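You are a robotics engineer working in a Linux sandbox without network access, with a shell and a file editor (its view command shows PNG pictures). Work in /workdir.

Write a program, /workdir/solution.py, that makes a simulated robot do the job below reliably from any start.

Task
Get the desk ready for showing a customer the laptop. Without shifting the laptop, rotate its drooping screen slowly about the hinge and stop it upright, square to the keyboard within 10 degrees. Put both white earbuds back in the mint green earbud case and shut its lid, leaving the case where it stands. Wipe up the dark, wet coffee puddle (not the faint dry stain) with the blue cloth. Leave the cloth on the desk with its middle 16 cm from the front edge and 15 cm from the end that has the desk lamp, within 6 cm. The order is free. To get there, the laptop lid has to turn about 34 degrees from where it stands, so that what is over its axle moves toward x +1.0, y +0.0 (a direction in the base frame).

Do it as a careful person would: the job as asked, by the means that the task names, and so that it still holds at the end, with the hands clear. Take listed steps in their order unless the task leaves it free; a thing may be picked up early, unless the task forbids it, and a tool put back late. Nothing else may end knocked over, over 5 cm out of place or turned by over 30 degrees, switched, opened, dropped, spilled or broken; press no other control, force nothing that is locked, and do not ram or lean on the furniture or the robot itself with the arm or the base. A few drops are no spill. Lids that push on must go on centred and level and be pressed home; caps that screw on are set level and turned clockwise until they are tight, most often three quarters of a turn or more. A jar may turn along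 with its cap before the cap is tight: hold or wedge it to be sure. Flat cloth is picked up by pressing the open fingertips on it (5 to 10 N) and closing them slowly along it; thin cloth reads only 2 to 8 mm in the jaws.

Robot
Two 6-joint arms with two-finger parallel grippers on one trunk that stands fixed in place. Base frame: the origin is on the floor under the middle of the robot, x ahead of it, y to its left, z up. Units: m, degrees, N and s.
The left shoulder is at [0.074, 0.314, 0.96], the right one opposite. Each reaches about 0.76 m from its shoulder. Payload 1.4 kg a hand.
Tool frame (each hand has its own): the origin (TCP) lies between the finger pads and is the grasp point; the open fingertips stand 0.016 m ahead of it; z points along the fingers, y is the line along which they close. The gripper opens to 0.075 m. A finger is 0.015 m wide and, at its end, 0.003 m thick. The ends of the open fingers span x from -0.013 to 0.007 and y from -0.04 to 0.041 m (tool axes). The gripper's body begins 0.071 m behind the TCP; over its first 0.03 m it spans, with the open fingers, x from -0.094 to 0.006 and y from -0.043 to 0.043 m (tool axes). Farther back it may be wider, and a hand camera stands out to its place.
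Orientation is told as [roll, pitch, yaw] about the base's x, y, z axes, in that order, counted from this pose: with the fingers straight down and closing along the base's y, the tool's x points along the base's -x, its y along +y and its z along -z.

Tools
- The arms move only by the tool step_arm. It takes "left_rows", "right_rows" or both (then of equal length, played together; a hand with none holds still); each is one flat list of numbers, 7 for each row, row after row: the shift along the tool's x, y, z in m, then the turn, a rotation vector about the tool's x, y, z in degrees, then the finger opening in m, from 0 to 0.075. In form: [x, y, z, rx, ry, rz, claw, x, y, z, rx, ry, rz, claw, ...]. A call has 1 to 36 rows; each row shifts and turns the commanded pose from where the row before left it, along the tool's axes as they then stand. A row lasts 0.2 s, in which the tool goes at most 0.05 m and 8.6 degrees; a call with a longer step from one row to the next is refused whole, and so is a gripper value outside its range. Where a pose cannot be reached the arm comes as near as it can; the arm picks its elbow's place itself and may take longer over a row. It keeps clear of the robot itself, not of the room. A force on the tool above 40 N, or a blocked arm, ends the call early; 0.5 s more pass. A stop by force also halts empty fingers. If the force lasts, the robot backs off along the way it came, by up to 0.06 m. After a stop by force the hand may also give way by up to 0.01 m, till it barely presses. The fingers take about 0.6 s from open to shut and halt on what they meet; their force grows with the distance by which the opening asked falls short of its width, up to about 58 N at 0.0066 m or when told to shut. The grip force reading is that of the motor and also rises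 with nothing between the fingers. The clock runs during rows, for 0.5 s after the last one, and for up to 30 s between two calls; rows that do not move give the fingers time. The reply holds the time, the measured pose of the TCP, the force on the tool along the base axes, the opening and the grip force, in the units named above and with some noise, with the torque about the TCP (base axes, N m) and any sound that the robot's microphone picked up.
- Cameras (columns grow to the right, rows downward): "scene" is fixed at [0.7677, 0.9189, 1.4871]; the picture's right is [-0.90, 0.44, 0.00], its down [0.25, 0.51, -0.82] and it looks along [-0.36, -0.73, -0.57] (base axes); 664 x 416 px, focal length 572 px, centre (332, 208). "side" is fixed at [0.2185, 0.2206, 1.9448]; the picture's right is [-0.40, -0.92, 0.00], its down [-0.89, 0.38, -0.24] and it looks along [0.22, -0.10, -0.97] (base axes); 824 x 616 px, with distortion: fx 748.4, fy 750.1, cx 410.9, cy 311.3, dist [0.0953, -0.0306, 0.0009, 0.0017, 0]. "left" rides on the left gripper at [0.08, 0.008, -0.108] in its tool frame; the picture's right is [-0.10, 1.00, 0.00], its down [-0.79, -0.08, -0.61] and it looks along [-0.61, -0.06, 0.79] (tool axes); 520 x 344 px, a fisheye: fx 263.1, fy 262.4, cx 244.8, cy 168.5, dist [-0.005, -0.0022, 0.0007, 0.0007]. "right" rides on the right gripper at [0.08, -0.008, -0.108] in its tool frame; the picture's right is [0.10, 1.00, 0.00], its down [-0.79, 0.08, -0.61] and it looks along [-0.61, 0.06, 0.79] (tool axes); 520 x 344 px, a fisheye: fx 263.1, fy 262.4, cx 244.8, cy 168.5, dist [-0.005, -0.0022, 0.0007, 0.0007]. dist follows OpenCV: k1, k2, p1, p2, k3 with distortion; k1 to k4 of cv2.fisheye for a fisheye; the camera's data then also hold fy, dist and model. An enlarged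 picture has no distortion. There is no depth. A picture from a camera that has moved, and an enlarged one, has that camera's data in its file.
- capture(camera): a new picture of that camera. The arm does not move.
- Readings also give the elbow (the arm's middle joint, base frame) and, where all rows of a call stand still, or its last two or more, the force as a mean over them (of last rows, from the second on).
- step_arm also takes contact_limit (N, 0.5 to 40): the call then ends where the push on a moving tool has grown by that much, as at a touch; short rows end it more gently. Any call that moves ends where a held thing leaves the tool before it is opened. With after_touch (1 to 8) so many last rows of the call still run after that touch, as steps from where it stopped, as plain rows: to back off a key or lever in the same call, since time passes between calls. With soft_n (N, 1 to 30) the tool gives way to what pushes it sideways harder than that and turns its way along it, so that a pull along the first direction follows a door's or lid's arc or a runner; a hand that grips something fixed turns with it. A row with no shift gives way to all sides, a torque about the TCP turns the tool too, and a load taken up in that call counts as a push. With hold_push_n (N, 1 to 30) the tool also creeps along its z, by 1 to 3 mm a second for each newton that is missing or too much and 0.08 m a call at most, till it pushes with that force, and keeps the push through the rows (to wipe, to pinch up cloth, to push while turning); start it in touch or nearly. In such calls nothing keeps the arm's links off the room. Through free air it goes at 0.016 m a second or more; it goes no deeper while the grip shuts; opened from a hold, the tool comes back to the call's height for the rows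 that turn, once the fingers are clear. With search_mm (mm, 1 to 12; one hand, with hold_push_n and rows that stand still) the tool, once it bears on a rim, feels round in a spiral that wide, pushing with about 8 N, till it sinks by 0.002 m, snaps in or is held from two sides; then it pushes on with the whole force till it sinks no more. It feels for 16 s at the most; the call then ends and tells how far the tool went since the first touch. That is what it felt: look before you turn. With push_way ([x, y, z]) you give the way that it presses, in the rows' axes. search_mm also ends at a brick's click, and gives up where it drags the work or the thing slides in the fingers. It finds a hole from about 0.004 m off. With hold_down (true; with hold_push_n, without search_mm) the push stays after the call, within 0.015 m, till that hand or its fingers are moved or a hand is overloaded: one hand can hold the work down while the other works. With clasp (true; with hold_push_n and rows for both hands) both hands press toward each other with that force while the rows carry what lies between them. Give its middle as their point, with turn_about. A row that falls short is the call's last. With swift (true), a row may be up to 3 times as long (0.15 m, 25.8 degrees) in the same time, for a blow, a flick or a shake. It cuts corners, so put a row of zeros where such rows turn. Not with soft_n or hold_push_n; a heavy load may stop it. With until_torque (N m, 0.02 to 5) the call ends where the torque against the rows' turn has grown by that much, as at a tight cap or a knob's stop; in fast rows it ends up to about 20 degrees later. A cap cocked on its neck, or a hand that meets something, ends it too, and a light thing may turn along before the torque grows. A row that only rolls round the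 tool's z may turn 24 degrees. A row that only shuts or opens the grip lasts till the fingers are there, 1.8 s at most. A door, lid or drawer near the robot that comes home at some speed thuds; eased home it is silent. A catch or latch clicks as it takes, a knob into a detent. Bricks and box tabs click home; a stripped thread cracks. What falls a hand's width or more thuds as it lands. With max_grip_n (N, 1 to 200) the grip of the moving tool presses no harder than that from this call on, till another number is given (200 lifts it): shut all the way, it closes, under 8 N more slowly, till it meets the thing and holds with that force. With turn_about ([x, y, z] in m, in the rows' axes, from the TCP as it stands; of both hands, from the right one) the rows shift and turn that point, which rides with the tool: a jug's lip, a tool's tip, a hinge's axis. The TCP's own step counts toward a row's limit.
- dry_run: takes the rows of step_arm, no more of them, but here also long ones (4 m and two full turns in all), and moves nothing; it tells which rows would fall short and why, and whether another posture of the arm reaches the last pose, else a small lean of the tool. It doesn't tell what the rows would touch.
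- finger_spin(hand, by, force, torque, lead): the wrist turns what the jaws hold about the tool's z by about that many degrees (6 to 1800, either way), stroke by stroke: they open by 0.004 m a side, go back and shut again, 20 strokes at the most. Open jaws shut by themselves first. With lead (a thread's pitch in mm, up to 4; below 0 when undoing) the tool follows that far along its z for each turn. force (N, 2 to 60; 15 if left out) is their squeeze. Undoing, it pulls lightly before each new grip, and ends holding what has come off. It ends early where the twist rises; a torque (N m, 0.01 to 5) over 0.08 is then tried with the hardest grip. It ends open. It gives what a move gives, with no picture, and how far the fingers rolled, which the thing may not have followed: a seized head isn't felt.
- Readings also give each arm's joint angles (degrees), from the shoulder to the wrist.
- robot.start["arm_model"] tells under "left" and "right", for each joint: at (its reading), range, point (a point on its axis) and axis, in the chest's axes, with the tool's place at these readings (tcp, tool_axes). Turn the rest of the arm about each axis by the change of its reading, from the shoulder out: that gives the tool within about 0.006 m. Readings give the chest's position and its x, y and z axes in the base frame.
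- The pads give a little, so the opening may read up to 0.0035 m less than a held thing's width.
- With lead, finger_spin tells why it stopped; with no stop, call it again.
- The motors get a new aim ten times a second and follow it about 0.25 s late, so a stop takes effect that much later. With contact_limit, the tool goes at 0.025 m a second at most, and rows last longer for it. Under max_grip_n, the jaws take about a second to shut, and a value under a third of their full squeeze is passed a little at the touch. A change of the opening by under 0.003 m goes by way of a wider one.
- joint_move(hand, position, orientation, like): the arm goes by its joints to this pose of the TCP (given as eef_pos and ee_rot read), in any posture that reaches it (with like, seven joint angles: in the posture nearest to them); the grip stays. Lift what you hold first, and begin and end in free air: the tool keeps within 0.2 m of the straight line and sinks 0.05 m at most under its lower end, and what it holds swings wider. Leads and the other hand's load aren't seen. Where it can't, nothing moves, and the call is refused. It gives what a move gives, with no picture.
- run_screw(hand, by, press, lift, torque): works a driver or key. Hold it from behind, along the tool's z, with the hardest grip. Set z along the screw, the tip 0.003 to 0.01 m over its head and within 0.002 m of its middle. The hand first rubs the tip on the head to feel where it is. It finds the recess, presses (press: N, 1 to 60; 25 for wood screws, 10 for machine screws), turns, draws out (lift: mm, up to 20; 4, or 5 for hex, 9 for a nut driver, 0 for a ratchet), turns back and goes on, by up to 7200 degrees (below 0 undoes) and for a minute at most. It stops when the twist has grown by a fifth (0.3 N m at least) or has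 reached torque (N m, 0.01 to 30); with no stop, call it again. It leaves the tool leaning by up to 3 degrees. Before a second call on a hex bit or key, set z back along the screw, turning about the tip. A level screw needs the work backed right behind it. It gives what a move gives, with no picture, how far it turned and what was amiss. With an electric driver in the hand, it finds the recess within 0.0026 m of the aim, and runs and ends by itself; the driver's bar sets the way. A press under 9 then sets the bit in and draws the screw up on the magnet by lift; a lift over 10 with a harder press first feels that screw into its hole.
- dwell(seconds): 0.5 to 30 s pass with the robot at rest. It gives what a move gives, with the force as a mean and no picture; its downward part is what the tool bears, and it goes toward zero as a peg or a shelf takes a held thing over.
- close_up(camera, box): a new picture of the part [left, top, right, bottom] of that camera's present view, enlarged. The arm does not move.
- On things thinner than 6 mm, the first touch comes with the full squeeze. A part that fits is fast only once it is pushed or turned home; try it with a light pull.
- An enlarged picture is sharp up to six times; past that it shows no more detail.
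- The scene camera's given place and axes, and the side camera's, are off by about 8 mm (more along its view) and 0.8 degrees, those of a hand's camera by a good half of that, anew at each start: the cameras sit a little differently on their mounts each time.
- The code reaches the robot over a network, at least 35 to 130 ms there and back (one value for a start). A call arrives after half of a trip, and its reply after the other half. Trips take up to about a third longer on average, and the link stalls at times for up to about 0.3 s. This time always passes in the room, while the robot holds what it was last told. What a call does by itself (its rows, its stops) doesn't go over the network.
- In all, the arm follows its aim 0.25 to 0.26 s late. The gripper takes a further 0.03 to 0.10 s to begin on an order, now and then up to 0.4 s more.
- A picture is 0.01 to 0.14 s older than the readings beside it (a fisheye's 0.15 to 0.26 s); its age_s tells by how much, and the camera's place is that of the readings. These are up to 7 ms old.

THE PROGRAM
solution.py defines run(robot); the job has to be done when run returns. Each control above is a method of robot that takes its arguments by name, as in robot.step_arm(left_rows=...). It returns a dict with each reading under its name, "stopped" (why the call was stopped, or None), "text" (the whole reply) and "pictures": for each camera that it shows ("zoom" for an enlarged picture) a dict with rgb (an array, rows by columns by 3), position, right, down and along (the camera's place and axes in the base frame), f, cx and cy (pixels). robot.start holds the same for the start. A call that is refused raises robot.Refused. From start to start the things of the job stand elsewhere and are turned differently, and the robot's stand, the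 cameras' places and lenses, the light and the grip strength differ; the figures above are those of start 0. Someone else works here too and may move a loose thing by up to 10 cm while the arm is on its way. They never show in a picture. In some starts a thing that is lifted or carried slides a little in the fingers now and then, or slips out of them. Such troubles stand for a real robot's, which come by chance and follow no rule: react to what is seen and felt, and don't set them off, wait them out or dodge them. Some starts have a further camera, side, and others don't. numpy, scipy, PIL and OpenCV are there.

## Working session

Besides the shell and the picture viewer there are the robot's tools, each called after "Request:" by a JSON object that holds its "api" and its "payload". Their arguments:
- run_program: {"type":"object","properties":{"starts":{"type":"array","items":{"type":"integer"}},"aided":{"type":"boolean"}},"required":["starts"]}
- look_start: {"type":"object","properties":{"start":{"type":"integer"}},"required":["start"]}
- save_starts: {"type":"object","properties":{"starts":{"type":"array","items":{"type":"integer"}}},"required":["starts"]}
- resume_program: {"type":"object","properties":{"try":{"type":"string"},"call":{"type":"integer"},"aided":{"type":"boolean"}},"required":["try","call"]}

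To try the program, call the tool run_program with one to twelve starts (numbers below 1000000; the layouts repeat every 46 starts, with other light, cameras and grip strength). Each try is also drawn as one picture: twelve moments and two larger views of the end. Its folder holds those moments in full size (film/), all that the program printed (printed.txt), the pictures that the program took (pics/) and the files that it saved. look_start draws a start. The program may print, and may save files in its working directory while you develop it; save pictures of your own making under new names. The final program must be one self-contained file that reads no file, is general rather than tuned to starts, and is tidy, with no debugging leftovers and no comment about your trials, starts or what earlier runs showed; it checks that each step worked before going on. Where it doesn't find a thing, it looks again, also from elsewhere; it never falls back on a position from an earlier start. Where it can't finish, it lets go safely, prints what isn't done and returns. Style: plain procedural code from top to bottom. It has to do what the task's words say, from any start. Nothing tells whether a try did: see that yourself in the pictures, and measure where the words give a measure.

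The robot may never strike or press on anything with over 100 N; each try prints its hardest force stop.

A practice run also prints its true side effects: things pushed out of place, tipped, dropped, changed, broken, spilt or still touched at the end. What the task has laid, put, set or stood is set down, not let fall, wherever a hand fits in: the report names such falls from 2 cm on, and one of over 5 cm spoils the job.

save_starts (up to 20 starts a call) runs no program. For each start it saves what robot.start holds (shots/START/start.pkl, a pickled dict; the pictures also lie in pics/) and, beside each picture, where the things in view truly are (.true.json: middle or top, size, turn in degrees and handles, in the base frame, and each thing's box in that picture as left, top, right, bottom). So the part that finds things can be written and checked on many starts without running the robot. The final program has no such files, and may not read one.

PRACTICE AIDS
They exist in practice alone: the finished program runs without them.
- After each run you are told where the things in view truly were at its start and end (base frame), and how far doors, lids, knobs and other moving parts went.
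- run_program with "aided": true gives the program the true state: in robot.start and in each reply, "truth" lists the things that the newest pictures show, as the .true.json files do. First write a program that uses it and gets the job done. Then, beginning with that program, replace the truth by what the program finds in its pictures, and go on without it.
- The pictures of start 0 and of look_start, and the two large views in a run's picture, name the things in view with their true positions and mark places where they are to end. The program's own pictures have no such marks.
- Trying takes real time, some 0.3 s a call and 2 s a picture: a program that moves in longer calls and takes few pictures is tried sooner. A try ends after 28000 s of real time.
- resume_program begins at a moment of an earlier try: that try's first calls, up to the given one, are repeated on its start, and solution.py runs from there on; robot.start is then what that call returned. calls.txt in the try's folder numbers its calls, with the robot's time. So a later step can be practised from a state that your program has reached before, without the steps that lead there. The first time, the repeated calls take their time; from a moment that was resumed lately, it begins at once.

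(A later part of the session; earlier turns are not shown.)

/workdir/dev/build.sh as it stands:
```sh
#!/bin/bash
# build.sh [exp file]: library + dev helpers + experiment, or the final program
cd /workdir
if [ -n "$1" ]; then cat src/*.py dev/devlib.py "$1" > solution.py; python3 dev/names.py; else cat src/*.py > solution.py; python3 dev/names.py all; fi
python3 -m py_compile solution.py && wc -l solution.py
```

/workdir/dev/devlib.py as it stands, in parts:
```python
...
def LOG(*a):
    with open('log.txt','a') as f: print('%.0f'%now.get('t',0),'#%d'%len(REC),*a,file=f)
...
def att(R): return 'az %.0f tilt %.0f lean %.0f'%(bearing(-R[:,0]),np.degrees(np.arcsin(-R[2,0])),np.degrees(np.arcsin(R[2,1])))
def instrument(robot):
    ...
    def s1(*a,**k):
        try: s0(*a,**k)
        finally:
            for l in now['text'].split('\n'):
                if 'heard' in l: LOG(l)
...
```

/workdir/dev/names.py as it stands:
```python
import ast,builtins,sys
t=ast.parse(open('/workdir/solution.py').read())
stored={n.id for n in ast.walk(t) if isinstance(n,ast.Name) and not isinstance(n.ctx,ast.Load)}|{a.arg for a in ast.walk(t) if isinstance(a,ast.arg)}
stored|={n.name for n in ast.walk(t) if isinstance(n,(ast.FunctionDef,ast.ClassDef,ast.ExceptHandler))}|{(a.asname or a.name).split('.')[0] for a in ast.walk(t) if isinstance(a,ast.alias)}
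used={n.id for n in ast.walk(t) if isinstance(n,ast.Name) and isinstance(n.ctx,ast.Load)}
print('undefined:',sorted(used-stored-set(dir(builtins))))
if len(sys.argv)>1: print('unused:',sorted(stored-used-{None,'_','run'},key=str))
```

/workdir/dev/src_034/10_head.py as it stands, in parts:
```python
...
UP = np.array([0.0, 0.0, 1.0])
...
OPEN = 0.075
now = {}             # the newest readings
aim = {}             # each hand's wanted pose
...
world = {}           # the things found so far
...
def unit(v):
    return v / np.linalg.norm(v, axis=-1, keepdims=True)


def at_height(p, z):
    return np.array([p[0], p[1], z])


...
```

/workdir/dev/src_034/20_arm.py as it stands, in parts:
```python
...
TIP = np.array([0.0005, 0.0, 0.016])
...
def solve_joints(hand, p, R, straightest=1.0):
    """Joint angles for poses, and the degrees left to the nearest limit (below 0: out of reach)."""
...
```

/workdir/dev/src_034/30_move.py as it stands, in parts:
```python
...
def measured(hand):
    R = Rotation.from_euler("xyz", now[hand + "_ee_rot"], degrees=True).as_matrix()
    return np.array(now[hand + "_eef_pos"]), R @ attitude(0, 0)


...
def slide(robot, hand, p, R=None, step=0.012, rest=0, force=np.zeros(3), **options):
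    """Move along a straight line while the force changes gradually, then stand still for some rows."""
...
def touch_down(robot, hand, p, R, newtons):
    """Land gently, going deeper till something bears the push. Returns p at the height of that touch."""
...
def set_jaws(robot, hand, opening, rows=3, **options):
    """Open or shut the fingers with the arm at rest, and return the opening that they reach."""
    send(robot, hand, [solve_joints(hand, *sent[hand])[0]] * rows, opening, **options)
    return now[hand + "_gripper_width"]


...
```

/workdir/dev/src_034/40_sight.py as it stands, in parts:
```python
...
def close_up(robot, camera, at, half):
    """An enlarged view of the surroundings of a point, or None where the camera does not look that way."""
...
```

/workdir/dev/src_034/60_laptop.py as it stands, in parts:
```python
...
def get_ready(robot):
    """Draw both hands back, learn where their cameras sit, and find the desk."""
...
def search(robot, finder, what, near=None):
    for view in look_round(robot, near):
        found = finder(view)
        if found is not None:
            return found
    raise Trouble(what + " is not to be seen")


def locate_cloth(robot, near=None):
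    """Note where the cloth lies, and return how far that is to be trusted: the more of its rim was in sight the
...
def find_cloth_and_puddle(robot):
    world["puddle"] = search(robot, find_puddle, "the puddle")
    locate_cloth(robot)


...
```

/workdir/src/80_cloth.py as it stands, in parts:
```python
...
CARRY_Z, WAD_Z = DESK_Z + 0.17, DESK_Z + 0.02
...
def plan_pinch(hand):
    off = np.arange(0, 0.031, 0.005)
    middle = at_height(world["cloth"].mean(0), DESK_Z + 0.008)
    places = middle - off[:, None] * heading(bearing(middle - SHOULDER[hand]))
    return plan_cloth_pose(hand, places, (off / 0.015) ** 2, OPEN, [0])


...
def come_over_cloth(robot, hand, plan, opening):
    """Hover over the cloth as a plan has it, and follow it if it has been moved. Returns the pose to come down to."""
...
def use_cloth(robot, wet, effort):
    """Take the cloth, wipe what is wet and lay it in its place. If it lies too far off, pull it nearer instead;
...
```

View /workdir/view/a.png

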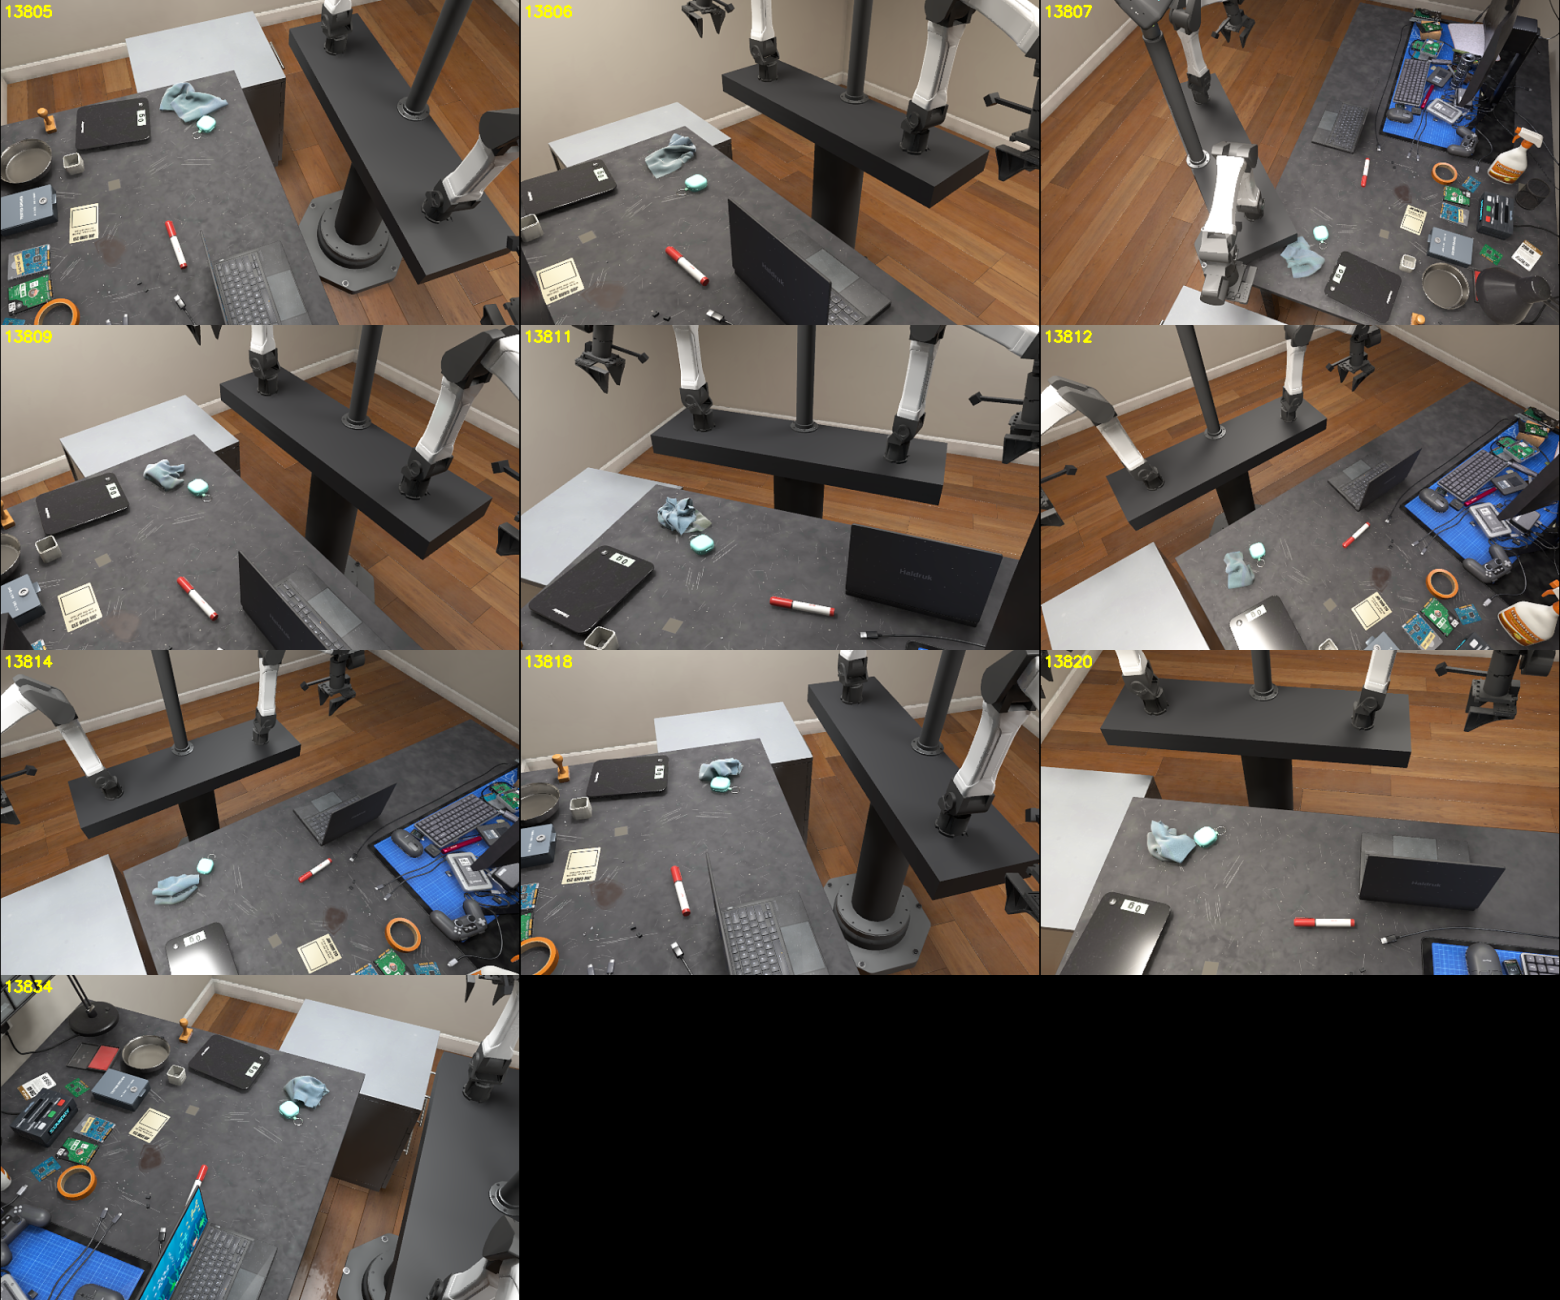

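```bash
cd /workdir; awk '/find_puddle/{n++} n>=2' runs/035_start13805/log.txt | grep -vE 'locate_cloth|look_for' | cut -c1-150; echo; grep -n "" runs/035_start13834/log.txt | sed -n 8,62p | cut -c1-170
```

```text
233 #31 find_puddle side [101.4 511.6] area 50
233 #32 find_cloth side [381.4 325.7] area 237 share 1.00
243 #33 find_cloth_shift [ 6.  0. -0.]
250 #33 touch_down drag_cloth r want [ 710.1 -100.2  767.3] err [ -3.8  -1.3 -18.6] F [0.8, 1.0, 4.2]
256 #33 drag_cloth right az -73 tilt -0 lean 45 [-59.3  -9.   -0. ] 0
264 #34 find_cloth side [321.2 315.5] area 236 share 1.00
273 #37 find_cloth_shift [12.  0. -0.]
273 #37 INJECT off [-0.03  -0.035  0.   ]
281 #37 touch_down pinch_cloth r want [ 618.1 -145.4  770.2] err [-11.9  -4.4 -13. ] F [-6.5, 0.4, 9.2]
293 #37 TROUBLE in  pinch_cloth : the cloth is not in the fingers
300 #38 find_cloth side [323.2 314.2] area 236 share 1.00
309 #41 find_cloth_shift [18.  0. -0.]
309 #41 INJECT off [-0.03  -0.035  0.   ]
318 #41 touch_down pinch_cloth r want [ 623.6 -146.6  770.2] err [-12.7  -4.9 -13. ] F [-9.4, -2.6, 8.7]
328 #41 TROUBLE in  pinch_cloth : the cloth is not in the fingers
335 #42 find_cloth side [330.4 300.3] area 236 share 1.00
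344 #45 find_cloth_shift [12.  0. -0.]
344 #45 INJECT off [-0.03  -0.035  0.   ]
352 #45 touch_down pinch_cloth r want [ 627.  -159.6  770.2] err [-10.   -3.  -12.8] F [-4.8, -0.7, 7.3]
362 #45 TROUBLE in  pinch_cloth : the cloth is not in the fingers
369 #46 find_cloth side [327.7 284.1] area 235 share 1.00
378 #49 find_cloth_shift [ 0. -6. -0.]
385 #49 touch_down pinch_cloth r want [ 656.6 -140.8  770.2] err [ -6.2  -2.  -10.6] F [-3.4, -0.6, 10.0]
396 #49 TROUBLE in  pinch_cloth : the cloth is not in the fingers
403 #50 find_cloth side [327.5 304.4] area 236 share 1.00
412 #53 find_cloth_shift [ 0. -6. -0.]
419 #53 touch_down pinch_cloth r want [ 651.7 -122.8  770.2] err [ -3.7  -3.1 -10.8] F [-2.0, 0.1, 10.1]
430 #53 TROUBLE in  pinch_cloth : the cloth is not in the fingers
437 #54 find_cloth side [327.7 323.2] area 235 share 1.00
446 #57 find_cloth_shift [ 0. -6. -0.]
454 #57 touch_down pinch_cloth r want [ 647.3 -106.5  770.2] err [ -5.7  -3.3 -10.8] F [-3.9, -0.9, 10.4]
464 #57 pinch_cloth right w 0.0027
476 #57 touch_down wipe r want [446.5  80.5 784.1] err [-11.9 -10.8 -19.7] F [-5.6, -6.1, 12.7]
499 #57 wipe right az 45 tilt 30 lean 0
516 #59 touch_down lay_cloth r want [ 543.3 -310.6  784.8] err [ -3.9   0.8 -17. ] F [-3.7, 0.0, 3.0]
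522 #59 lay_cloth right az 30 tilt 24 lean 0 tip [189.6 109.1]
527 #60 find_cloth side [209.3 193.1] area 208 share 1.00
536 #63 find_cloth_shift [ 6. -6. -0.]
542 #63 touch_down pinch_cloth r want [ 566.1 -224.8  772.8] err [-10.   -3.   -7.5] F [-3.0, 0.0, 9.9]
559 #63 pinch_cloth right w 0.0027
572 #63 touch_down lay_cloth r want [ 543.3 -310.6  784.8] err [ -4.2   0.9 -20.7] F [-3.7, 0.4, 3.1]
578 #63 lay_cloth right az 30 tilt 24 lean 0 tip [189.6 109.1]
584 #64 find_cloth side [179.9  96.5] area 186 share 1.00

8:65 #9 locate_cloth spread 6.3
9:74 #11 see_case True r at=534.5 -130.7 766.0 ya=327 an=109 err [-2.7 -0.3 -3.6]
10:81 #12 loose_buds ['at=477.6 62.3 755.6 ya=126 co=0.864 li=0.96', 'at=595.3 117.6 755.6 ya=321 co=0.882 li=0.955']
11:91 #13 see_bud True r at=494.0 62.4 758.2 ya=134 ed=1.04
12:103 #14 see_bud True r at=498.6 65.0 763.6 ya=130 ed=1.05
13:109 #14 touch_down pick_bud r want [495.6  64.3 776. ] err [-5.1 -4.4 -3.3] F [-0.4, 0.0, 5.6]
14:109 #15 see_bud_between_fingers [499.2  63.  759.8] miss [-2.1  5.8  2.2]
15:113 #15 touch_down pick_bud r want [499.4  66.  772.7] err [-2.8 -1.4  0.1] F [-2.7, -0.6, 6.9]
16:113 #16 see_bud_between_fingers [498.3  63.9 758.9] miss [ 0.3 -2.   1.1]
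17:118 #16 pick_bud right az -46 tilt 12 lean 12 head [ 0.1  0.  13.1] stem [ 0.98  0.04 -0.19] w 0.0111
18:124 #17 see_case True r at=533.3 -131.9 765.3 ya=327 an=110 err [-0.4 -0.6  0.7]
19:126 #18 see_case True r at=534.9 -131.5 765.3 ya=325 an=109 err [-1.  -1.1 -0.9]
20:132 #18 settle put_in_case az 31 tilt 18 lean -6 [3.1 1.8 4.8]
21:139 #18 settle put_in_case az 31 tilt 18 lean -6 [0.9 2.3 0.2]
22:142 #18 put_in_case right az 31 tilt 18 lean -6 body [[-0.9, 11.4], [-11.3, -4.5]]
23:145 #19 see_case True r at=534.3 -132.3 764.3 ya=327 an=110 err [ 0.1 -1.  -2. ]
24:152 #20 loose_buds ['at=595.3 117.2 755.6 ya=321 co=0.89 li=0.95']
25:163 #21 see_bud True l at=619.1 107.8 764.5 ya=320 ed=1.03
26:166 #22 see_bud True l at=618.0 111.8 764.9 ya=320 ed=1.04
27:172 #22 touch_down pick_bud l want [614.  115.2 775.9] err [-7.   2.4 -3.7] F [-4.1, 0.6, 6.9]
28:172 #23 see_bud_between_fingers [617.8 111.8 762.1] miss [-6.8  2.6  2.4]
29:176 #23 touch_down pick_bud l want [618.7 113.5 772.2] err [-2.2  1.   0.2] F [-2.6, 0.9, 7.2]
30:176 #24 see_bud_between_fingers [617.4 111.8 762. ] miss [ 2.  -1.4 -1.9]
31:180 #24 touch_down pick_bud l want [616.8 113.9 772.4] err [-4.3  0.5 -0.1] F [5.0, -1.1, 8.0]
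32:180 #25 see_bud_between_fingers [617.  109.9 762. ] miss [-1.5 -0.5 -0.1]
33:186 #25 pick_bud left az -40 tilt 30 lean -0 head [-1.  -0.  12.1] stem [-0.87 -0.    0.49] w 0.0111
34:192 #27 see_case True l at=532.9 -150.0 782.1 ya=331 an=108 err [-0.2  1.3 -0.9]
35:196 #29 TROUBLE in put_in_case see_case : the case is no longer where it was
36:224 #30 see_case True r at=536.3 -130.7 766.1 ya=327 an=111 err [-1.   0.4 -2.7]
37:231 #31 loose_buds ['at=598.0 118.4 755.6 ya=321 co=0.894 li=0.957']
38:242 #32 see_bud True l at=622.6 110.0 766.2 ya=316 ed=1.01
39:244 #33 see_bud True l at=621.1 113.6 765.2 ya=318 ed=1.04
40:250 #33 touch_down pick_bud l want [617.3 117.2 776.2] err [-6.2  3.1 -3.7] F [0.6, -0.5, 7.9]
41:250 #34 see_bud_between_fingers [622.6 111.9 761. ] miss [-7.9  2.1  4.7]
42:254 #34 touch_down pick_bud l want [622.5 114.  772.5] err [-2.1  0.8  0.3] F [5.3, -0.2, 5.9]
43:254 #35 see_bud_between_fingers [620.9 110.5 762.1] miss [ 1.4 -2.7 -1.2]
44:260 #35 pick_bud left az -44 tilt 30 lean -0 head [ 1.9 -0.  10.8] stem [-0.87  0.01  0.5 ] w 0.0111
45:265 #36 see_case True l at=527.7 -147.1 780.9 ya=333 an=113 err [-2.   0.2 -0.1]
46:267 #37 see_case True l at=529.4 -150.4 778.8 ya=332 an=107 err [-1.3 -0.1 -0.6]
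47:269 #37 settle put_in_case az 16 tilt 42 lean -13 [-0.8  0.6  0.4]
48:275 #37 settle put_in_case az 16 tilt 42 lean -13 [-0.5 -0.1 -0.3]
49:279 #37 put_in_case left az 16 tilt 42 lean -13 body [[-1.9, -12.6], [13.4, -1.3]]
50:295 #38 see_case True r at=537.1 -138.3 765.5 ya=331 an=111 err [-1.9  0.6 -4.2]
51:300 #39 see_case True r at=536.6 -137.2 767.4 ya=331 an=111 err [-0.2 -0.3 -0.3]
52:309 #39 settle shut_lid az 61 tilt 40 lean 8 [-1.4 -1.7 -0.6]
53:320 #39 heard: click
54:325 #40 see_case True r at=532.6 -134.3 766.9 ya=328 an=-1.04 err [-0.5 -0.9 -0.7]
55:333 #41 find_puddle False
56:340 #42 find_puddle False
57:342 #43 find_puddle right [121.  524.9] area 56
58:349 #44 find_cloth scene [363.6 334.4] area 237 share 1.00
59:349 #44 locate_cloth spread 6.3
60:359 #45 find_cloth_shift [30.  0. -0.]
61:365 #45 touch_down drag_cloth r want [699.1 -39.3 767.2] err [-2.  -0.7 -0.6] F [-5.6, -3.1, 6.9]
62:371 #45 drag_cloth right az 112 tilt 10 lean -44 [-58.8 -11.8  -0. ] 0
```

```bash
cd /workdir && cat > dev/e_lean.py <<'EOF'
def run(robot):
    robot=instrument(robot)
    get_ready(robot);find_cloth_and_puddle(robot);world["case"]=search(robot,rough_case,"case")
    def pinch(robot,hand,newtons):
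        p,R=come_over_cloth(robot,hand,lambda:plan_pinch(hand),OPEN)
        a=unit(np.cross(R[:,1],UP));tip=p+R@TIP;LOG(hand,att(R),'q',solve_joints(hand,p,R)[0].round(0))
        def state():
            Rm=measured(hand)[1];return np.degrees(np.arcsin(Rm[2,1])),np.array(now[hand+'_ft_torque'])@a,solve_joints(hand,*measured(hand))[0]
        for lean in (0,4,8,-4,-8,0):
            R1=Rotation.from_rotvec(a*lean,degrees=True).as_matrix()@R;p1=tip-R1@TIP
            slide(robot,hand,p1+0.025*UP,R1,step=0.008);slide(robot,hand,p1+0.015*UP,R1,step=0.008);s0=state()
            q=touch_down(robot,hand,p1,R1,newtons);s1=state();want=np.degrees(np.arcsin(R1[2,1]))
            LOG('LEAN %5.1f free %5.2f pressed %5.2f torque %5.2f %5.2f z %.1f'%(want,s0[0]-want,s1[0]-want,s0[1],s1[1],1000*(measured(hand)[0]+measured(hand)[1]@TIP)[2]),'dq',(s1[2]-solve_joints(hand,*aim[hand])[0]).round(1))
        for opening in np.linspace(OPEN,0,6)[1:]:
            try: set_jaws(robot,hand,opening,rows=2,max_grip_n=200)
            except Slip: slide(robot,hand,q,R,step=0.003,force=-newtons*UP)
        LOG('LEAN width',now[hand+'_gripper_width'],now[hand+'_grip_force']);close_up(robot,'side' if 'side' in lenses else 'scene',tip,0.15)
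        slide(robot,hand,at_height(q,CARRY_Z),R);LOG('LEAN width up',now[hand+'_gripper_width']);close_up(robot,'scene',tip+0.08*UP,0.2)
        raise StopIteration
    globals()['pinch_cloth']=pinch;world['cloth laid']=True
    try:
        for _ in range(3): use_cloth(robot,world['puddle'],0);locate_cloth(robot,world['cloth'].mean(0))
    except StopIteration: pass
EOF
dev/build.sh dev/e_lean.py
```

```text
undefined: []
1954 solution.py
```

Request:
{"api": "run_program", "payload": {"starts": [13805,9206,9211,13834,9244]}}

```text
start 13805: the program ran to its end; ended at 116 s after 56 calls; force stops 0; side effects: cloth is still touched; cloth was laid on the spill, not wiped over it; picture: runs/036_start13805/film.png
truly, at the start (base frame, m): laptop lid middle [0.555, 0.35, 0.844], turned to 55.9 degrees (shut 0.0, open 115.0); white earbud middle [0.452, -0.133, 0.755], turned -31.0 degrees; mint earbud case top [0.515, -0.215, 0.752], turned 123.0 degrees; white earbud middle [0.615, 0.022, 0.755], turned -98.0 degrees; mint earbud case lid middle [0.477, -0.239, 0.785], turned to 110.5 degrees (shut 0.0, open 125.0); folded blue wiping cloth middle [0.74, -0.085, 0.753], its own corners [[0.653, -0.021, 0.751], [0.653, -0.028, 0.753], [0.657, -0.026, 0.754], [0.661, -0.023, 0.756]], 27% lying open; desk front corner top [0.5, -0.15, 0.75], turned -90.0 degrees; mint earbud case middle [0.518, -0.213, 0.757], turned 123.0 degrees; laptop control key middle [0.502, 0.462, 0.765], slid to -0.0 (shut 0.0, open 0.001); laptop fn key middle [0.502, 0.445, 0.765], slid to -0.0 (shut 0.0, open 0.001); laptop sys key middle [0.502, 0.428, 0.765], slid to -0.0 (shut 0.0, open 0.001); laptop shift key middle [0.519, 0.454, 0.765], slid to -0.0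 (shut 0.0, open 0.001); laptop alt key middle [0.502, 0.412, 0.765], slid to -0.0 (shut 0.0, open 0.001); earbud case ring middle [0.554, -0.195, 0.752], turned to -0.0 degrees (shut 0.0, open 100.0); laptop z key middle [0.519, 0.428, 0.765], slid to -0.0 (shut 0.0, open 0.001); laptop caps key middle [0.537, 0.458, 0.765], slid to -0.0 (shut 0.0, open 0.001)
truly, at the end (base frame, m): laptop lid middle [0.555, 0.35, 0.844], turned to 55.9 degrees (shut 0.0, open 115.0); white earbud middle [0.452, -0.133, 0.755], turned -31.0 degrees; mint earbud case top [0.515, -0.215, 0.752], turned 123.0 degrees; white earbud middle [0.615, 0.022, 0.755], turned -98.0 degrees; mint earbud case lid middle [0.477, -0.239, 0.785], turned to 110.5 degrees (shut 0.0, open 125.0); folded blue wiping cloth middle [0.667, -0.095, 0.842], its own corners [[0.598, -0.119, 0.811], [0.601, -0.107, 0.824], [0.605, -0.105, 0.824], [0.611, -0.102, 0.835]], 10% lying open; desk front corner top [0.5, -0.15, 0.75], turned -90.0 degrees; earbud case ring middle [0.554, -0.195, 0.752], turned to -0.0 degrees (shut 0.0, open 100.0); mint earbud case middle [0.518, -0.213, 0.757], turned 123.0 degrees; kitchen scale middle [0.775, -0.305, 0.759], turned -97.0 degrees; kitchen scale tare button middle [0.683, -0.349, 0.769], slid to -0.0 (shut 0.0, open 0.002); marker pen middle [0.675, 0.14, 0.759], turned -84.0 degrees; white screw pot middle [0.9, -0.185, 0.77], turned -90.0 degrees; job card middle [0.895, 0.0, 0.75], turned -6.0 degrees; box lock screw middle [0.981, -0.08, 0.783], turned to 0.0 degrees (shut 0.0, open 90.0); laptop port middle [0.593, 0.218, 0.758], slid to 0.0 (shut 0.0, open 0.0)
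truly, parts that move: laptop lid turns from 0 (shut) to 115 (open) degrees: 55.9 at the start, 55.9 to 55.9 on the way, 55.9 at the end; mint earbud case lid turns from 0 (shut) to 125 (open) degrees: 110.5 at the start, 110.5 to 110.5 on the way, 110.5 at the end; laptop control key slides from 0 (shut) to 1 (open) mm: -0 at the start, -0 to -0 on the way, -0 at the end; laptop fn key slides from 0 (shut) to 1 (open) mm: -0 at the start, -0 to -0 on the way, -0 at the end; laptop sys key slides from 0 (shut) to 1 (open) mm: -0 at the start, -0 to -0 on the way, -0 at the end; laptop shift key slides from 0 (shut) to 1 (open) mm: -0 at the start, -0 to -0 on the way, -0 at the end; laptop alt key slides from 0 (shut) to 1 (open) mm: -0 at the start, -0 to -0 on the way, -0 at the end; earbud case ring turns from 0 (shut) to 100 (open) degrees: -0 at the start, -0 to -0 on the way, -0 at the end

start 9206: the program ran to its end; ended at 112 s after 56 calls; force stops 0; side effects: cloth is still touched; cloth was laid on the spill, not wiped over it; picture: runs/036_start9206/film.png
truly, at the start (base frame, m): laptop lid middle [0.555, 0.4, 0.844], turned to 55.9 degrees (shut 0.0, open 115.0); white earbud middle [0.371, -0.024, 0.755], turned -9.0 degrees; mint earbud case top [0.508, -0.059, 0.752], turned 104.0 degrees; white earbud middle [0.634, 0.065, 0.755], turned 107.0 degrees; mint earbud case lid middle [0.465, -0.07, 0.785], turned to 110.5 degrees (shut 0.0, open 125.0); folded blue wiping cloth middle [0.74, -0.035, 0.753], its own corners [[0.653, 0.029, 0.751], [0.653, 0.022, 0.753], [0.657, 0.024, 0.754], [0.661, 0.027, 0.756]], 27% lying open; desk front corner top [0.5, -0.1, 0.75], turned -90.0 degrees; laptop control key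 middle [0.502, 0.512, 0.765], slid to -0.0 (shut 0.0, open 0.001); laptop fn key middle [0.502, 0.495, 0.765], slid to -0.0 (shut 0.0, open 0.001); laptop sys key middle [0.502, 0.478, 0.765], slid to -0.0 (shut 0.0, open 0.001); laptop alt key middle [0.502, 0.462, 0.765], slid to -0.0 (shut 0.0, open 0.001); laptop shift key middle [0.519, 0.504, 0.765], slid to -0.0 (shut 0.0, open 0.001); laptop z key middle [0.519, 0.478, 0.765], slid to -0.0 (shut 0.0, open 0.001); laptop x key middle [0.519, 0.462, 0.765], slid to -0.0 (shut 0.0, open 0.001); laptop caps key middle [0.537, 0.508, 0.765], slid to -0.0 (shut 0.0, open 0.001); laptop c key middle [0.519, 0.446, 0.765], slid to -0.0 (shut 0.0, open 0.001)
truly, at the end (base frame, m): laptop lid middle [0.555, 0.4, 0.844], turned to 55.9 degrees (shut 0.0, open 115.0); white earbud middle [0.371, -0.024, 0.755], turned -9.0 degrees; mint earbud case top [0.508, -0.059, 0.752], turned 104.0 degrees; white earbud middle [0.634, 0.065, 0.755], turned 107.0 degrees; mint earbud case lid middle [0.465, -0.07, 0.785], turned to 110.6 degrees (shut 0.0, open 125.0); folded blue wiping cloth middle [0.653, -0.057, 0.849], its own corners [[0.582, -0.073, 0.805], [0.583, -0.07, 0.817], [0.582, -0.055, 0.82], [0.583, -0.049, 0.823]], 12% lying open; desk front corner top [0.5, -0.1, 0.75], turned -90.0 degrees; earbud case ring middle [0.551, -0.052, 0.752], turned to -0.0 degrees (shut 0.0, open 100.0); mint earbud case middle [0.512, -0.058, 0.757], turned 104.0 degrees; kitchen scale tare button middle [0.683, -0.299, 0.769], slid to -0.0 (shut 0.0, open 0.002); kitchen scale middle [0.775, -0.255, 0.759], turned -97.0 degrees; marker pen middle [0.675, 0.19, 0.759], turned -84.0 degrees; white screw pot middle [0.9, -0.135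, 0.77], turned -90.0 degrees; job card middle [0.895, 0.05, 0.75], turned -6.0 degrees; laptop power button middle [0.577, 0.272, 0.766], slid to -0.0 (shut 0.0, open 0.001); laptop delete key middle [0.587, 0.286, 0.765], slid to -0.0 (shut 0.0, open 0.001)
truly, parts that move: laptop lid turns from 0 (shut) to 115 (open) degrees: 55.9 at the start, 55.9 to 55.9 on the way, 55.9 at the end; mint earbud case lid turns from 0 (shut) to 125 (open) degrees: 110.5 at the start, 110.5 to 110.6 on the way, 110.6 at the end; laptop control key slides from 0 (shut) to 1 (open) mm: -0 at the start, -0 to -0 on the way, -0 at the end; laptop fn key slides from 0 (shut) to 1 (open) mm: -0 at the start, -0 to -0 on the way, -0 at the end; laptop sys key slides from 0 (shut) to 1 (open) mm: -0 at the start, -0 to -0 on the way, -0 at the end; laptop alt key slides from 0 (shut) to 1 (open) mm: -0 at the start, -0 to -0 on the way, -0 at the end; laptop shift key slides from 0 (shut) to 1 (open) mm: -0 at the start, -0 to -0 on the way, -0 at the end; laptop z key slides from 0 (shut) to 1 (open) mm: -0 at the start, -0 to -0 on the way, -0 at the end

start 9211: the program ran to its end; ended at 99 s after 46 calls; force stops 0; side effects: cloth is still touched; cloth was laid on the spill, not wiped over it; picture: runs/036_start9211/film.png
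truly, at the start (base frame, m): laptop lid middle [0.455, 0.4, 0.844], turned to 55.9 degrees (shut 0.0, open 115.0); white earbud middle [0.327, -0.056, 0.755], turned -136.0 degrees; mint earbud case top [0.476, -0.095, 0.752], turned -24.0 degrees; white earbud middle [0.489, 0.081, 0.755], turned 149.0 degrees; mint earbud case lid middle [0.494, -0.054, 0.785], turned to 110.5 degrees (shut 0.0, open 125.0); folded blue wiping cloth middle [0.64, -0.035, 0.753], its own corners [[0.553, 0.029, 0.751], [0.553, 0.022, 0.753], [0.557, 0.024, 0.754], [0.561, 0.027, 0.756]], 27% lying open; desk front corner top [0.4, -0.1, 0.75], turned -90.0 degrees; laptop control key middle [0.402, 0.512, 0.765], slid to -0.0 (shut 0.0, open 0.001); laptop fn key middle [0.402, 0.495, 0.765], slid to -0.0 (shut 0.0, open 0.001); laptop sys key middle [0.402, 0.478, 0.765], slid to -0.0 (shut 0.0, open 0.001); laptop shift key middle [0.419, 0.504, 0.765], slid to -0.0 (shut 0.0, open 0.001); laptop alt key middle [0.402, 0.462, 0.765], slid to -0.0 (shut 0.0, open 0.001); laptop z key middle [0.419, 0.478, 0.765], slid to -0.0 (shut 0.0, open 0.001); laptop caps key middle [0.437, 0.508, 0.765], slid to -0.0 (shut 0.0, open 0.001); laptop a key middle [0.437, 0.486, 0.765], slid to -0.0 (shut 0.0, open 0.001); laptop tab key middle [0.454, 0.511, 0.765], slid to -0.0 (shut 0.0, open 0.001)
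truly, at the end (base frame, m): laptop lid middle [0.455, 0.4, 0.844], turned to 55.9 degrees (shut 0.0, open 115.0); white earbud middle [0.327, -0.056, 0.755], turned -136.0 degrees; mint earbud case top [0.476, -0.095, 0.752], turned -24.0 degrees; white earbud middle [0.489, 0.081, 0.755], turned 149.0 degrees; mint earbud case lid middle [0.494, -0.054, 0.785], turned to 110.5 degrees (shut 0.0, open 125.0); folded blue wiping cloth middle [0.637, -0.02, 0.871], its own corners [[0.632, -0.045, 0.844], [0.626, -0.044, 0.857], [0.621, -0.035, 0.857], [0.617, -0.022, 0.861]], 12% lying open; desk front corner top [0.4, -0.1, 0.75], turned -90.0 degrees; mint earbud case middle [0.474, -0.098, 0.757], turned -24.0 degrees; earbud case ring middle [0.455, -0.133, 0.752], turned to -0.0 degrees (shut 0.0, open 100.0); white screw pot middle [0.8, -0.135, 0.77], turned -90.0 degrees; job card middle [0.795, 0.05, 0.75], turned -6.0 degrees; kitchen scale middle [0.675, -0.255, 0.759], turned -97.0 degrees; marker pen middle [0.575, 0.19, 0.759], turned -84.0 degrees; kitchen scale tare button middle [0.583, -0.299, 0.769], slid to -0.0 (shut 0.0, open 0.002); box lock screw middle [0.881, -0.03, 0.783], turned to 0.0 degrees (shut 0.0, open 90.0); stray screw middle [0.825, -0.24, 0.752], turned -30.0 degrees
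truly, parts that move: laptop lid turns from 0 (shut) to 115 (open) degrees: 55.9 at the start, 55.9 to 55.9 on the way, 55.9 at the end; mint earbud case lid turns from 0 (shut) to 125 (open) degrees: 110.5 at the start, 110.5 to 110.5 on the way, 110.5 at the end; laptop control key slides from 0 (shut) to 1 (open) mm: -0 at the start, -0 to -0 on the way, -0 at the end; laptop fn key slides from 0 (shut) to 1 (open) mm: -0 at the start, -0 to -0 on the way, -0 at the end; laptop sys key slides from 0 (shut) to 1 (open) mm: -0 at the start, -0 to -0 on the way, -0 at the end; laptop shift key slides from 0 (shut) to 1 (open) mm: -0 at the start, -0 to -0 on the way, -0 at the end; laptop alt key slides from 0 (shut) to 1 (open) mm: -0 at the start, -0 to -0 on the way, -0 at the end; laptop z key slides from 0 (shut) to 1 (open) mm: -0 at the start, -0 to -0 on the way, -0 at the end

start 13834: the program ran to its end; ended at 106 s after 50 calls; force stops 0; side effects: cloth is still touched; cloth was laid on the spill, not wiped over it; picture: runs/036_start13834/film.png
truly, at the start (base frame, m): laptop lid middle [0.555, 0.4, 0.844], turned to 55.9 degrees (shut 0.0, open 115.0); white earbud middle [0.493, 0.065, 0.755], turned -139.0 degrees; mint earbud case top [0.536, -0.133, 0.752], turned -121.0 degrees; white earbud middle [0.622, 0.111, 0.755], turned 49.0 degrees; mint earbud case lid middle [0.574, -0.156, 0.785], turned to 110.5 degrees (shut 0.0, open 125.0); folded blue wiping cloth middle [0.74, -0.035, 0.753], its own corners [[0.653, 0.029, 0.751], [0.653, 0.022, 0.753], [0.657, 0.024, 0.754], [0.661, 0.027, 0.756]], 27% lying open; desk front corner top [0.5, -0.1, 0.75], turned -90.0 degrees; laptop control key middle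 [0.502, 0.512, 0.765], slid to -0.0 (shut 0.0, open 0.001); laptop fn key middle [0.502, 0.495, 0.765], slid to -0.0 (shut 0.0, open 0.001); laptop sys key middle [0.502, 0.478, 0.765], slid to -0.0 (shut 0.0, open 0.001); laptop alt key middle [0.502, 0.462, 0.765], slid to -0.0 (shut 0.0, open 0.001); laptop shift key middle [0.519, 0.504, 0.765], slid to -0.0 (shut 0.0, open 0.001); mint earbud case middle [0.533, -0.131, 0.757], turned -121.0 degrees; earbud case ring middle [0.501, -0.108, 0.752], turned to -0.0 degrees (shut 0.0, open 100.0); laptop z key middle [0.519, 0.478, 0.765], slid to -0.0 (shut 0.0, open 0.001); laptop x key middle [0.519, 0.462, 0.765], slid to -0.0 (shut 0.0, open 0.001)
truly, at the end (base frame, m): laptop lid middle [0.555, 0.4, 0.844], turned to 55.9 degrees (shut 0.0, open 115.0); white earbud middle [0.493, 0.065, 0.755], turned -139.0 degrees; mint earbud case top [0.536, -0.133, 0.752], turned -121.0 degrees; white earbud middle [0.622, 0.111, 0.755], turned 49.0 degrees; mint earbud case lid middle [0.574, -0.156, 0.785], turned to 110.5 degrees (shut 0.0, open 125.0); folded blue wiping cloth middle [0.651, -0.05, 0.883], its own corners [[0.591, -0.068, 0.85], [0.592, -0.063, 0.859], [0.595, -0.06, 0.859], [0.598, -0.053, 0.858]], 11% lying open; desk front corner top [0.5, -0.1, 0.75], turned -90.0 degrees; mint earbud case middle [0.533, -0.131, 0.757], turned -121.0 degrees; earbud case ring middle [0.501, -0.108, 0.752], turned to -0.0 degrees (shut 0.0, open 100.0); kitchen scale tare button middle [0.683, -0.299, 0.769], slid to -0.0 (shut 0.0, open 0.002); kitchen scale middle [0.775, -0.255, 0.759], turned -97.0 degrees; marker pen middle [0.675, 0.19, 0.759], turned -84.0 degrees; white screw pot middle [0.9, -0.135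, 0.77], turned -90.0 degrees; job card middle [0.895, 0.05, 0.75], turned -6.0 degrees; laptop power button middle [0.577, 0.272, 0.766], slid to -0.0 (shut 0.0, open 0.001); box lock screw middle [0.981, -0.03, 0.783], turned to 0.0 degrees (shut 0.0, open 90.0)
truly, parts that move: laptop lid turns from 0 (shut) to 115 (open) degrees: 55.9 at the start, 55.9 to 55.9 on the way, 55.9 at the end; mint earbud case lid turns from 0 (shut) to 125 (open) degrees: 110.5 at the start, 110.5 to 110.5 on the way, 110.5 at the end; laptop control key slides from 0 (shut) to 1 (open) mm: -0 at the start, -0 to -0 on the way, -0 at the end; laptop fn key slides from 0 (shut) to 1 (open) mm: -0 at the start, -0 to -0 on the way, -0 at the end; laptop sys key slides from 0 (shut) to 1 (open) mm: -0 at the start, -0 to -0 on the way, -0 at the end; laptop alt key slides from 0 (shut) to 1 (open) mm: -0 at the start, -0 to -0 on the way, -0 at the end; laptop shift key slides from 0 (shut) to 1 (open) mm: -0 at the start, -0 to -0 on the way, -0 at the end; earbud case ring turns from 0 (shut) to 100 (open) degrees: -0 at the start, -0 to -0 on the way, -0 at the end

start 9244: the program ran to its end; ended at 102 s after 50 calls; force stops 0; side effects: cloth is still touched; cloth was laid on the spill, not wiped over it; picture: runs/036_start9244/film.png
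truly, at the start (base frame, m): laptop lid middle [0.505, 0.45, 0.844], turned to 55.9 degrees (shut 0.0, open 115.0); white earbud middle [0.493, 0.076, 0.755], turned -63.0 degrees; mint earbud case top [0.389, -0.049, 0.752], turned -27.0 degrees; white earbud middle [0.519, 0.125, 0.755], turned 90.0 degrees; mint earbud case lid middle [0.409, -0.009, 0.785], turned to 110.5 degrees (shut 0.0, open 125.0); folded blue wiping cloth middle [0.69, 0.015, 0.753], its own corners [[0.603, 0.079, 0.751], [0.603, 0.072, 0.753], [0.607, 0.074, 0.754], [0.611, 0.077, 0.756]], 27% lying open; desk front corner top [0.45, -0.05, 0.75], turned -90.0 degrees; laptop control key middle [0.452, 0.562, 0.765], slid to -0.0 (shut 0.0, open 0.001); laptop fn key middle [0.452, 0.545, 0.765], slid to -0.0 (shut 0.0, open 0.001); laptop sys key middle [0.452, 0.528, 0.765], slid to -0.0 (shut 0.0, open 0.001); laptop alt key middle [0.452, 0.512, 0.765], slid to -0.0 (shut 0.0, open 0.001); laptop shift key middle [0.469, 0.554, 0.765], slid to -0.0 (shut 0.0, open 0.001); laptop z key middle [0.469, 0.528, 0.765], slid to -0.0 (shut 0.0, open 0.001); laptop x key middle [0.469, 0.512, 0.765], slid to -0.0 (shut 0.0, open 0.001); laptop space key middle [0.452, 0.462, 0.765], slid to -0.0 (shut 0.0, open 0.001); laptop c key middle [0.469, 0.496, 0.765], slid to -0.0 (shut 0.0, open 0.001)
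truly, at the end (base frame, m): laptop lid middle [0.625, 0.447, 0.828], turned to 136.8 degrees (shut 0.0, open 115.0); white earbud middle [0.493, 0.076, 0.755], turned -63.0 degrees; mint earbud case top [0.389, -0.049, 0.752], turned -27.0 degrees; white earbud middle [0.519, 0.125, 0.755], turned 90.0 degrees; mint earbud case lid middle [0.409, -0.009, 0.785], turned to 110.5 degrees (shut 0.0, open 125.0); folded blue wiping cloth middle [0.618, 0.036, 0.816], its own corners [[0.559, 0.12, 0.751], [0.556, 0.115, 0.753], [0.548, 0.082, 0.854], [0.58, 0.092, 0.849]], 18% lying open; desk front corner top [0.45, -0.05, 0.75], turned -90.0 degrees; marker pen middle [0.625, 0.24, 0.759], turned -84.0 degrees; job card middle [0.845, 0.1, 0.75], turned -6.0 degrees; mint earbud case middle [0.387, -0.052, 0.757], turned -27.0 degrees; white screw pot middle [0.85, -0.085, 0.77], turned -90.0 degrees; kitchen scale middle [0.725, -0.205, 0.759], turned -97.0 degrees; kitchen scale tare button middle [0.633, -0.249, 0.769], slid to -0.0 (shut 0.0, open 0.002); earbud case ring middle [0.366, -0.086, 0.752], turned to -0.0 degrees (shut 0.0, open 100.0); laptop power button middle [0.527, 0.32, 0.766], slid to -0.0 (shut 0.0, open 0.001); black rubber bumper middle [0.732, 0.308, 0.753], turned 10.0 degrees
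truly, parts that move: laptop lid turns from 0 (shut) to 115 (open) degrees: 55.9 at the start, 55.9 to 136.8 on the way, 136.8 at the end; mint earbud case lid turns from 0 (shut) to 125 (open) degrees: 110.5 at the start, 110.5 to 110.5 on the way, 110.5 at the end; laptop control key slides from 0 (shut) to 1 (open) mm: -0 at the start, -0 to -0 on the way, -0 at the end; laptop fn key slides from 0 (shut) to 1 (open) mm: -0 at the start, -0 to -0 on the way, -0 at the end; laptop sys key slides from 0 (shut) to 1 (open) mm: -0 at the start, -0 to -0 on the way, -0 at the end; laptop alt key slides from 0 (shut) to 1 (open) mm: -0 at the start, -0 to -0 on the way, -0 at the end; laptop shift key slides from 0 (shut) to 1 (open) mm: -0 at the start, -0 to -0 on the way, -0 at the end; laptop z key slides from 0 (shut) to 1 (open) mm: -0 at the start, -0 to -0 on the way, -0 at the end
```

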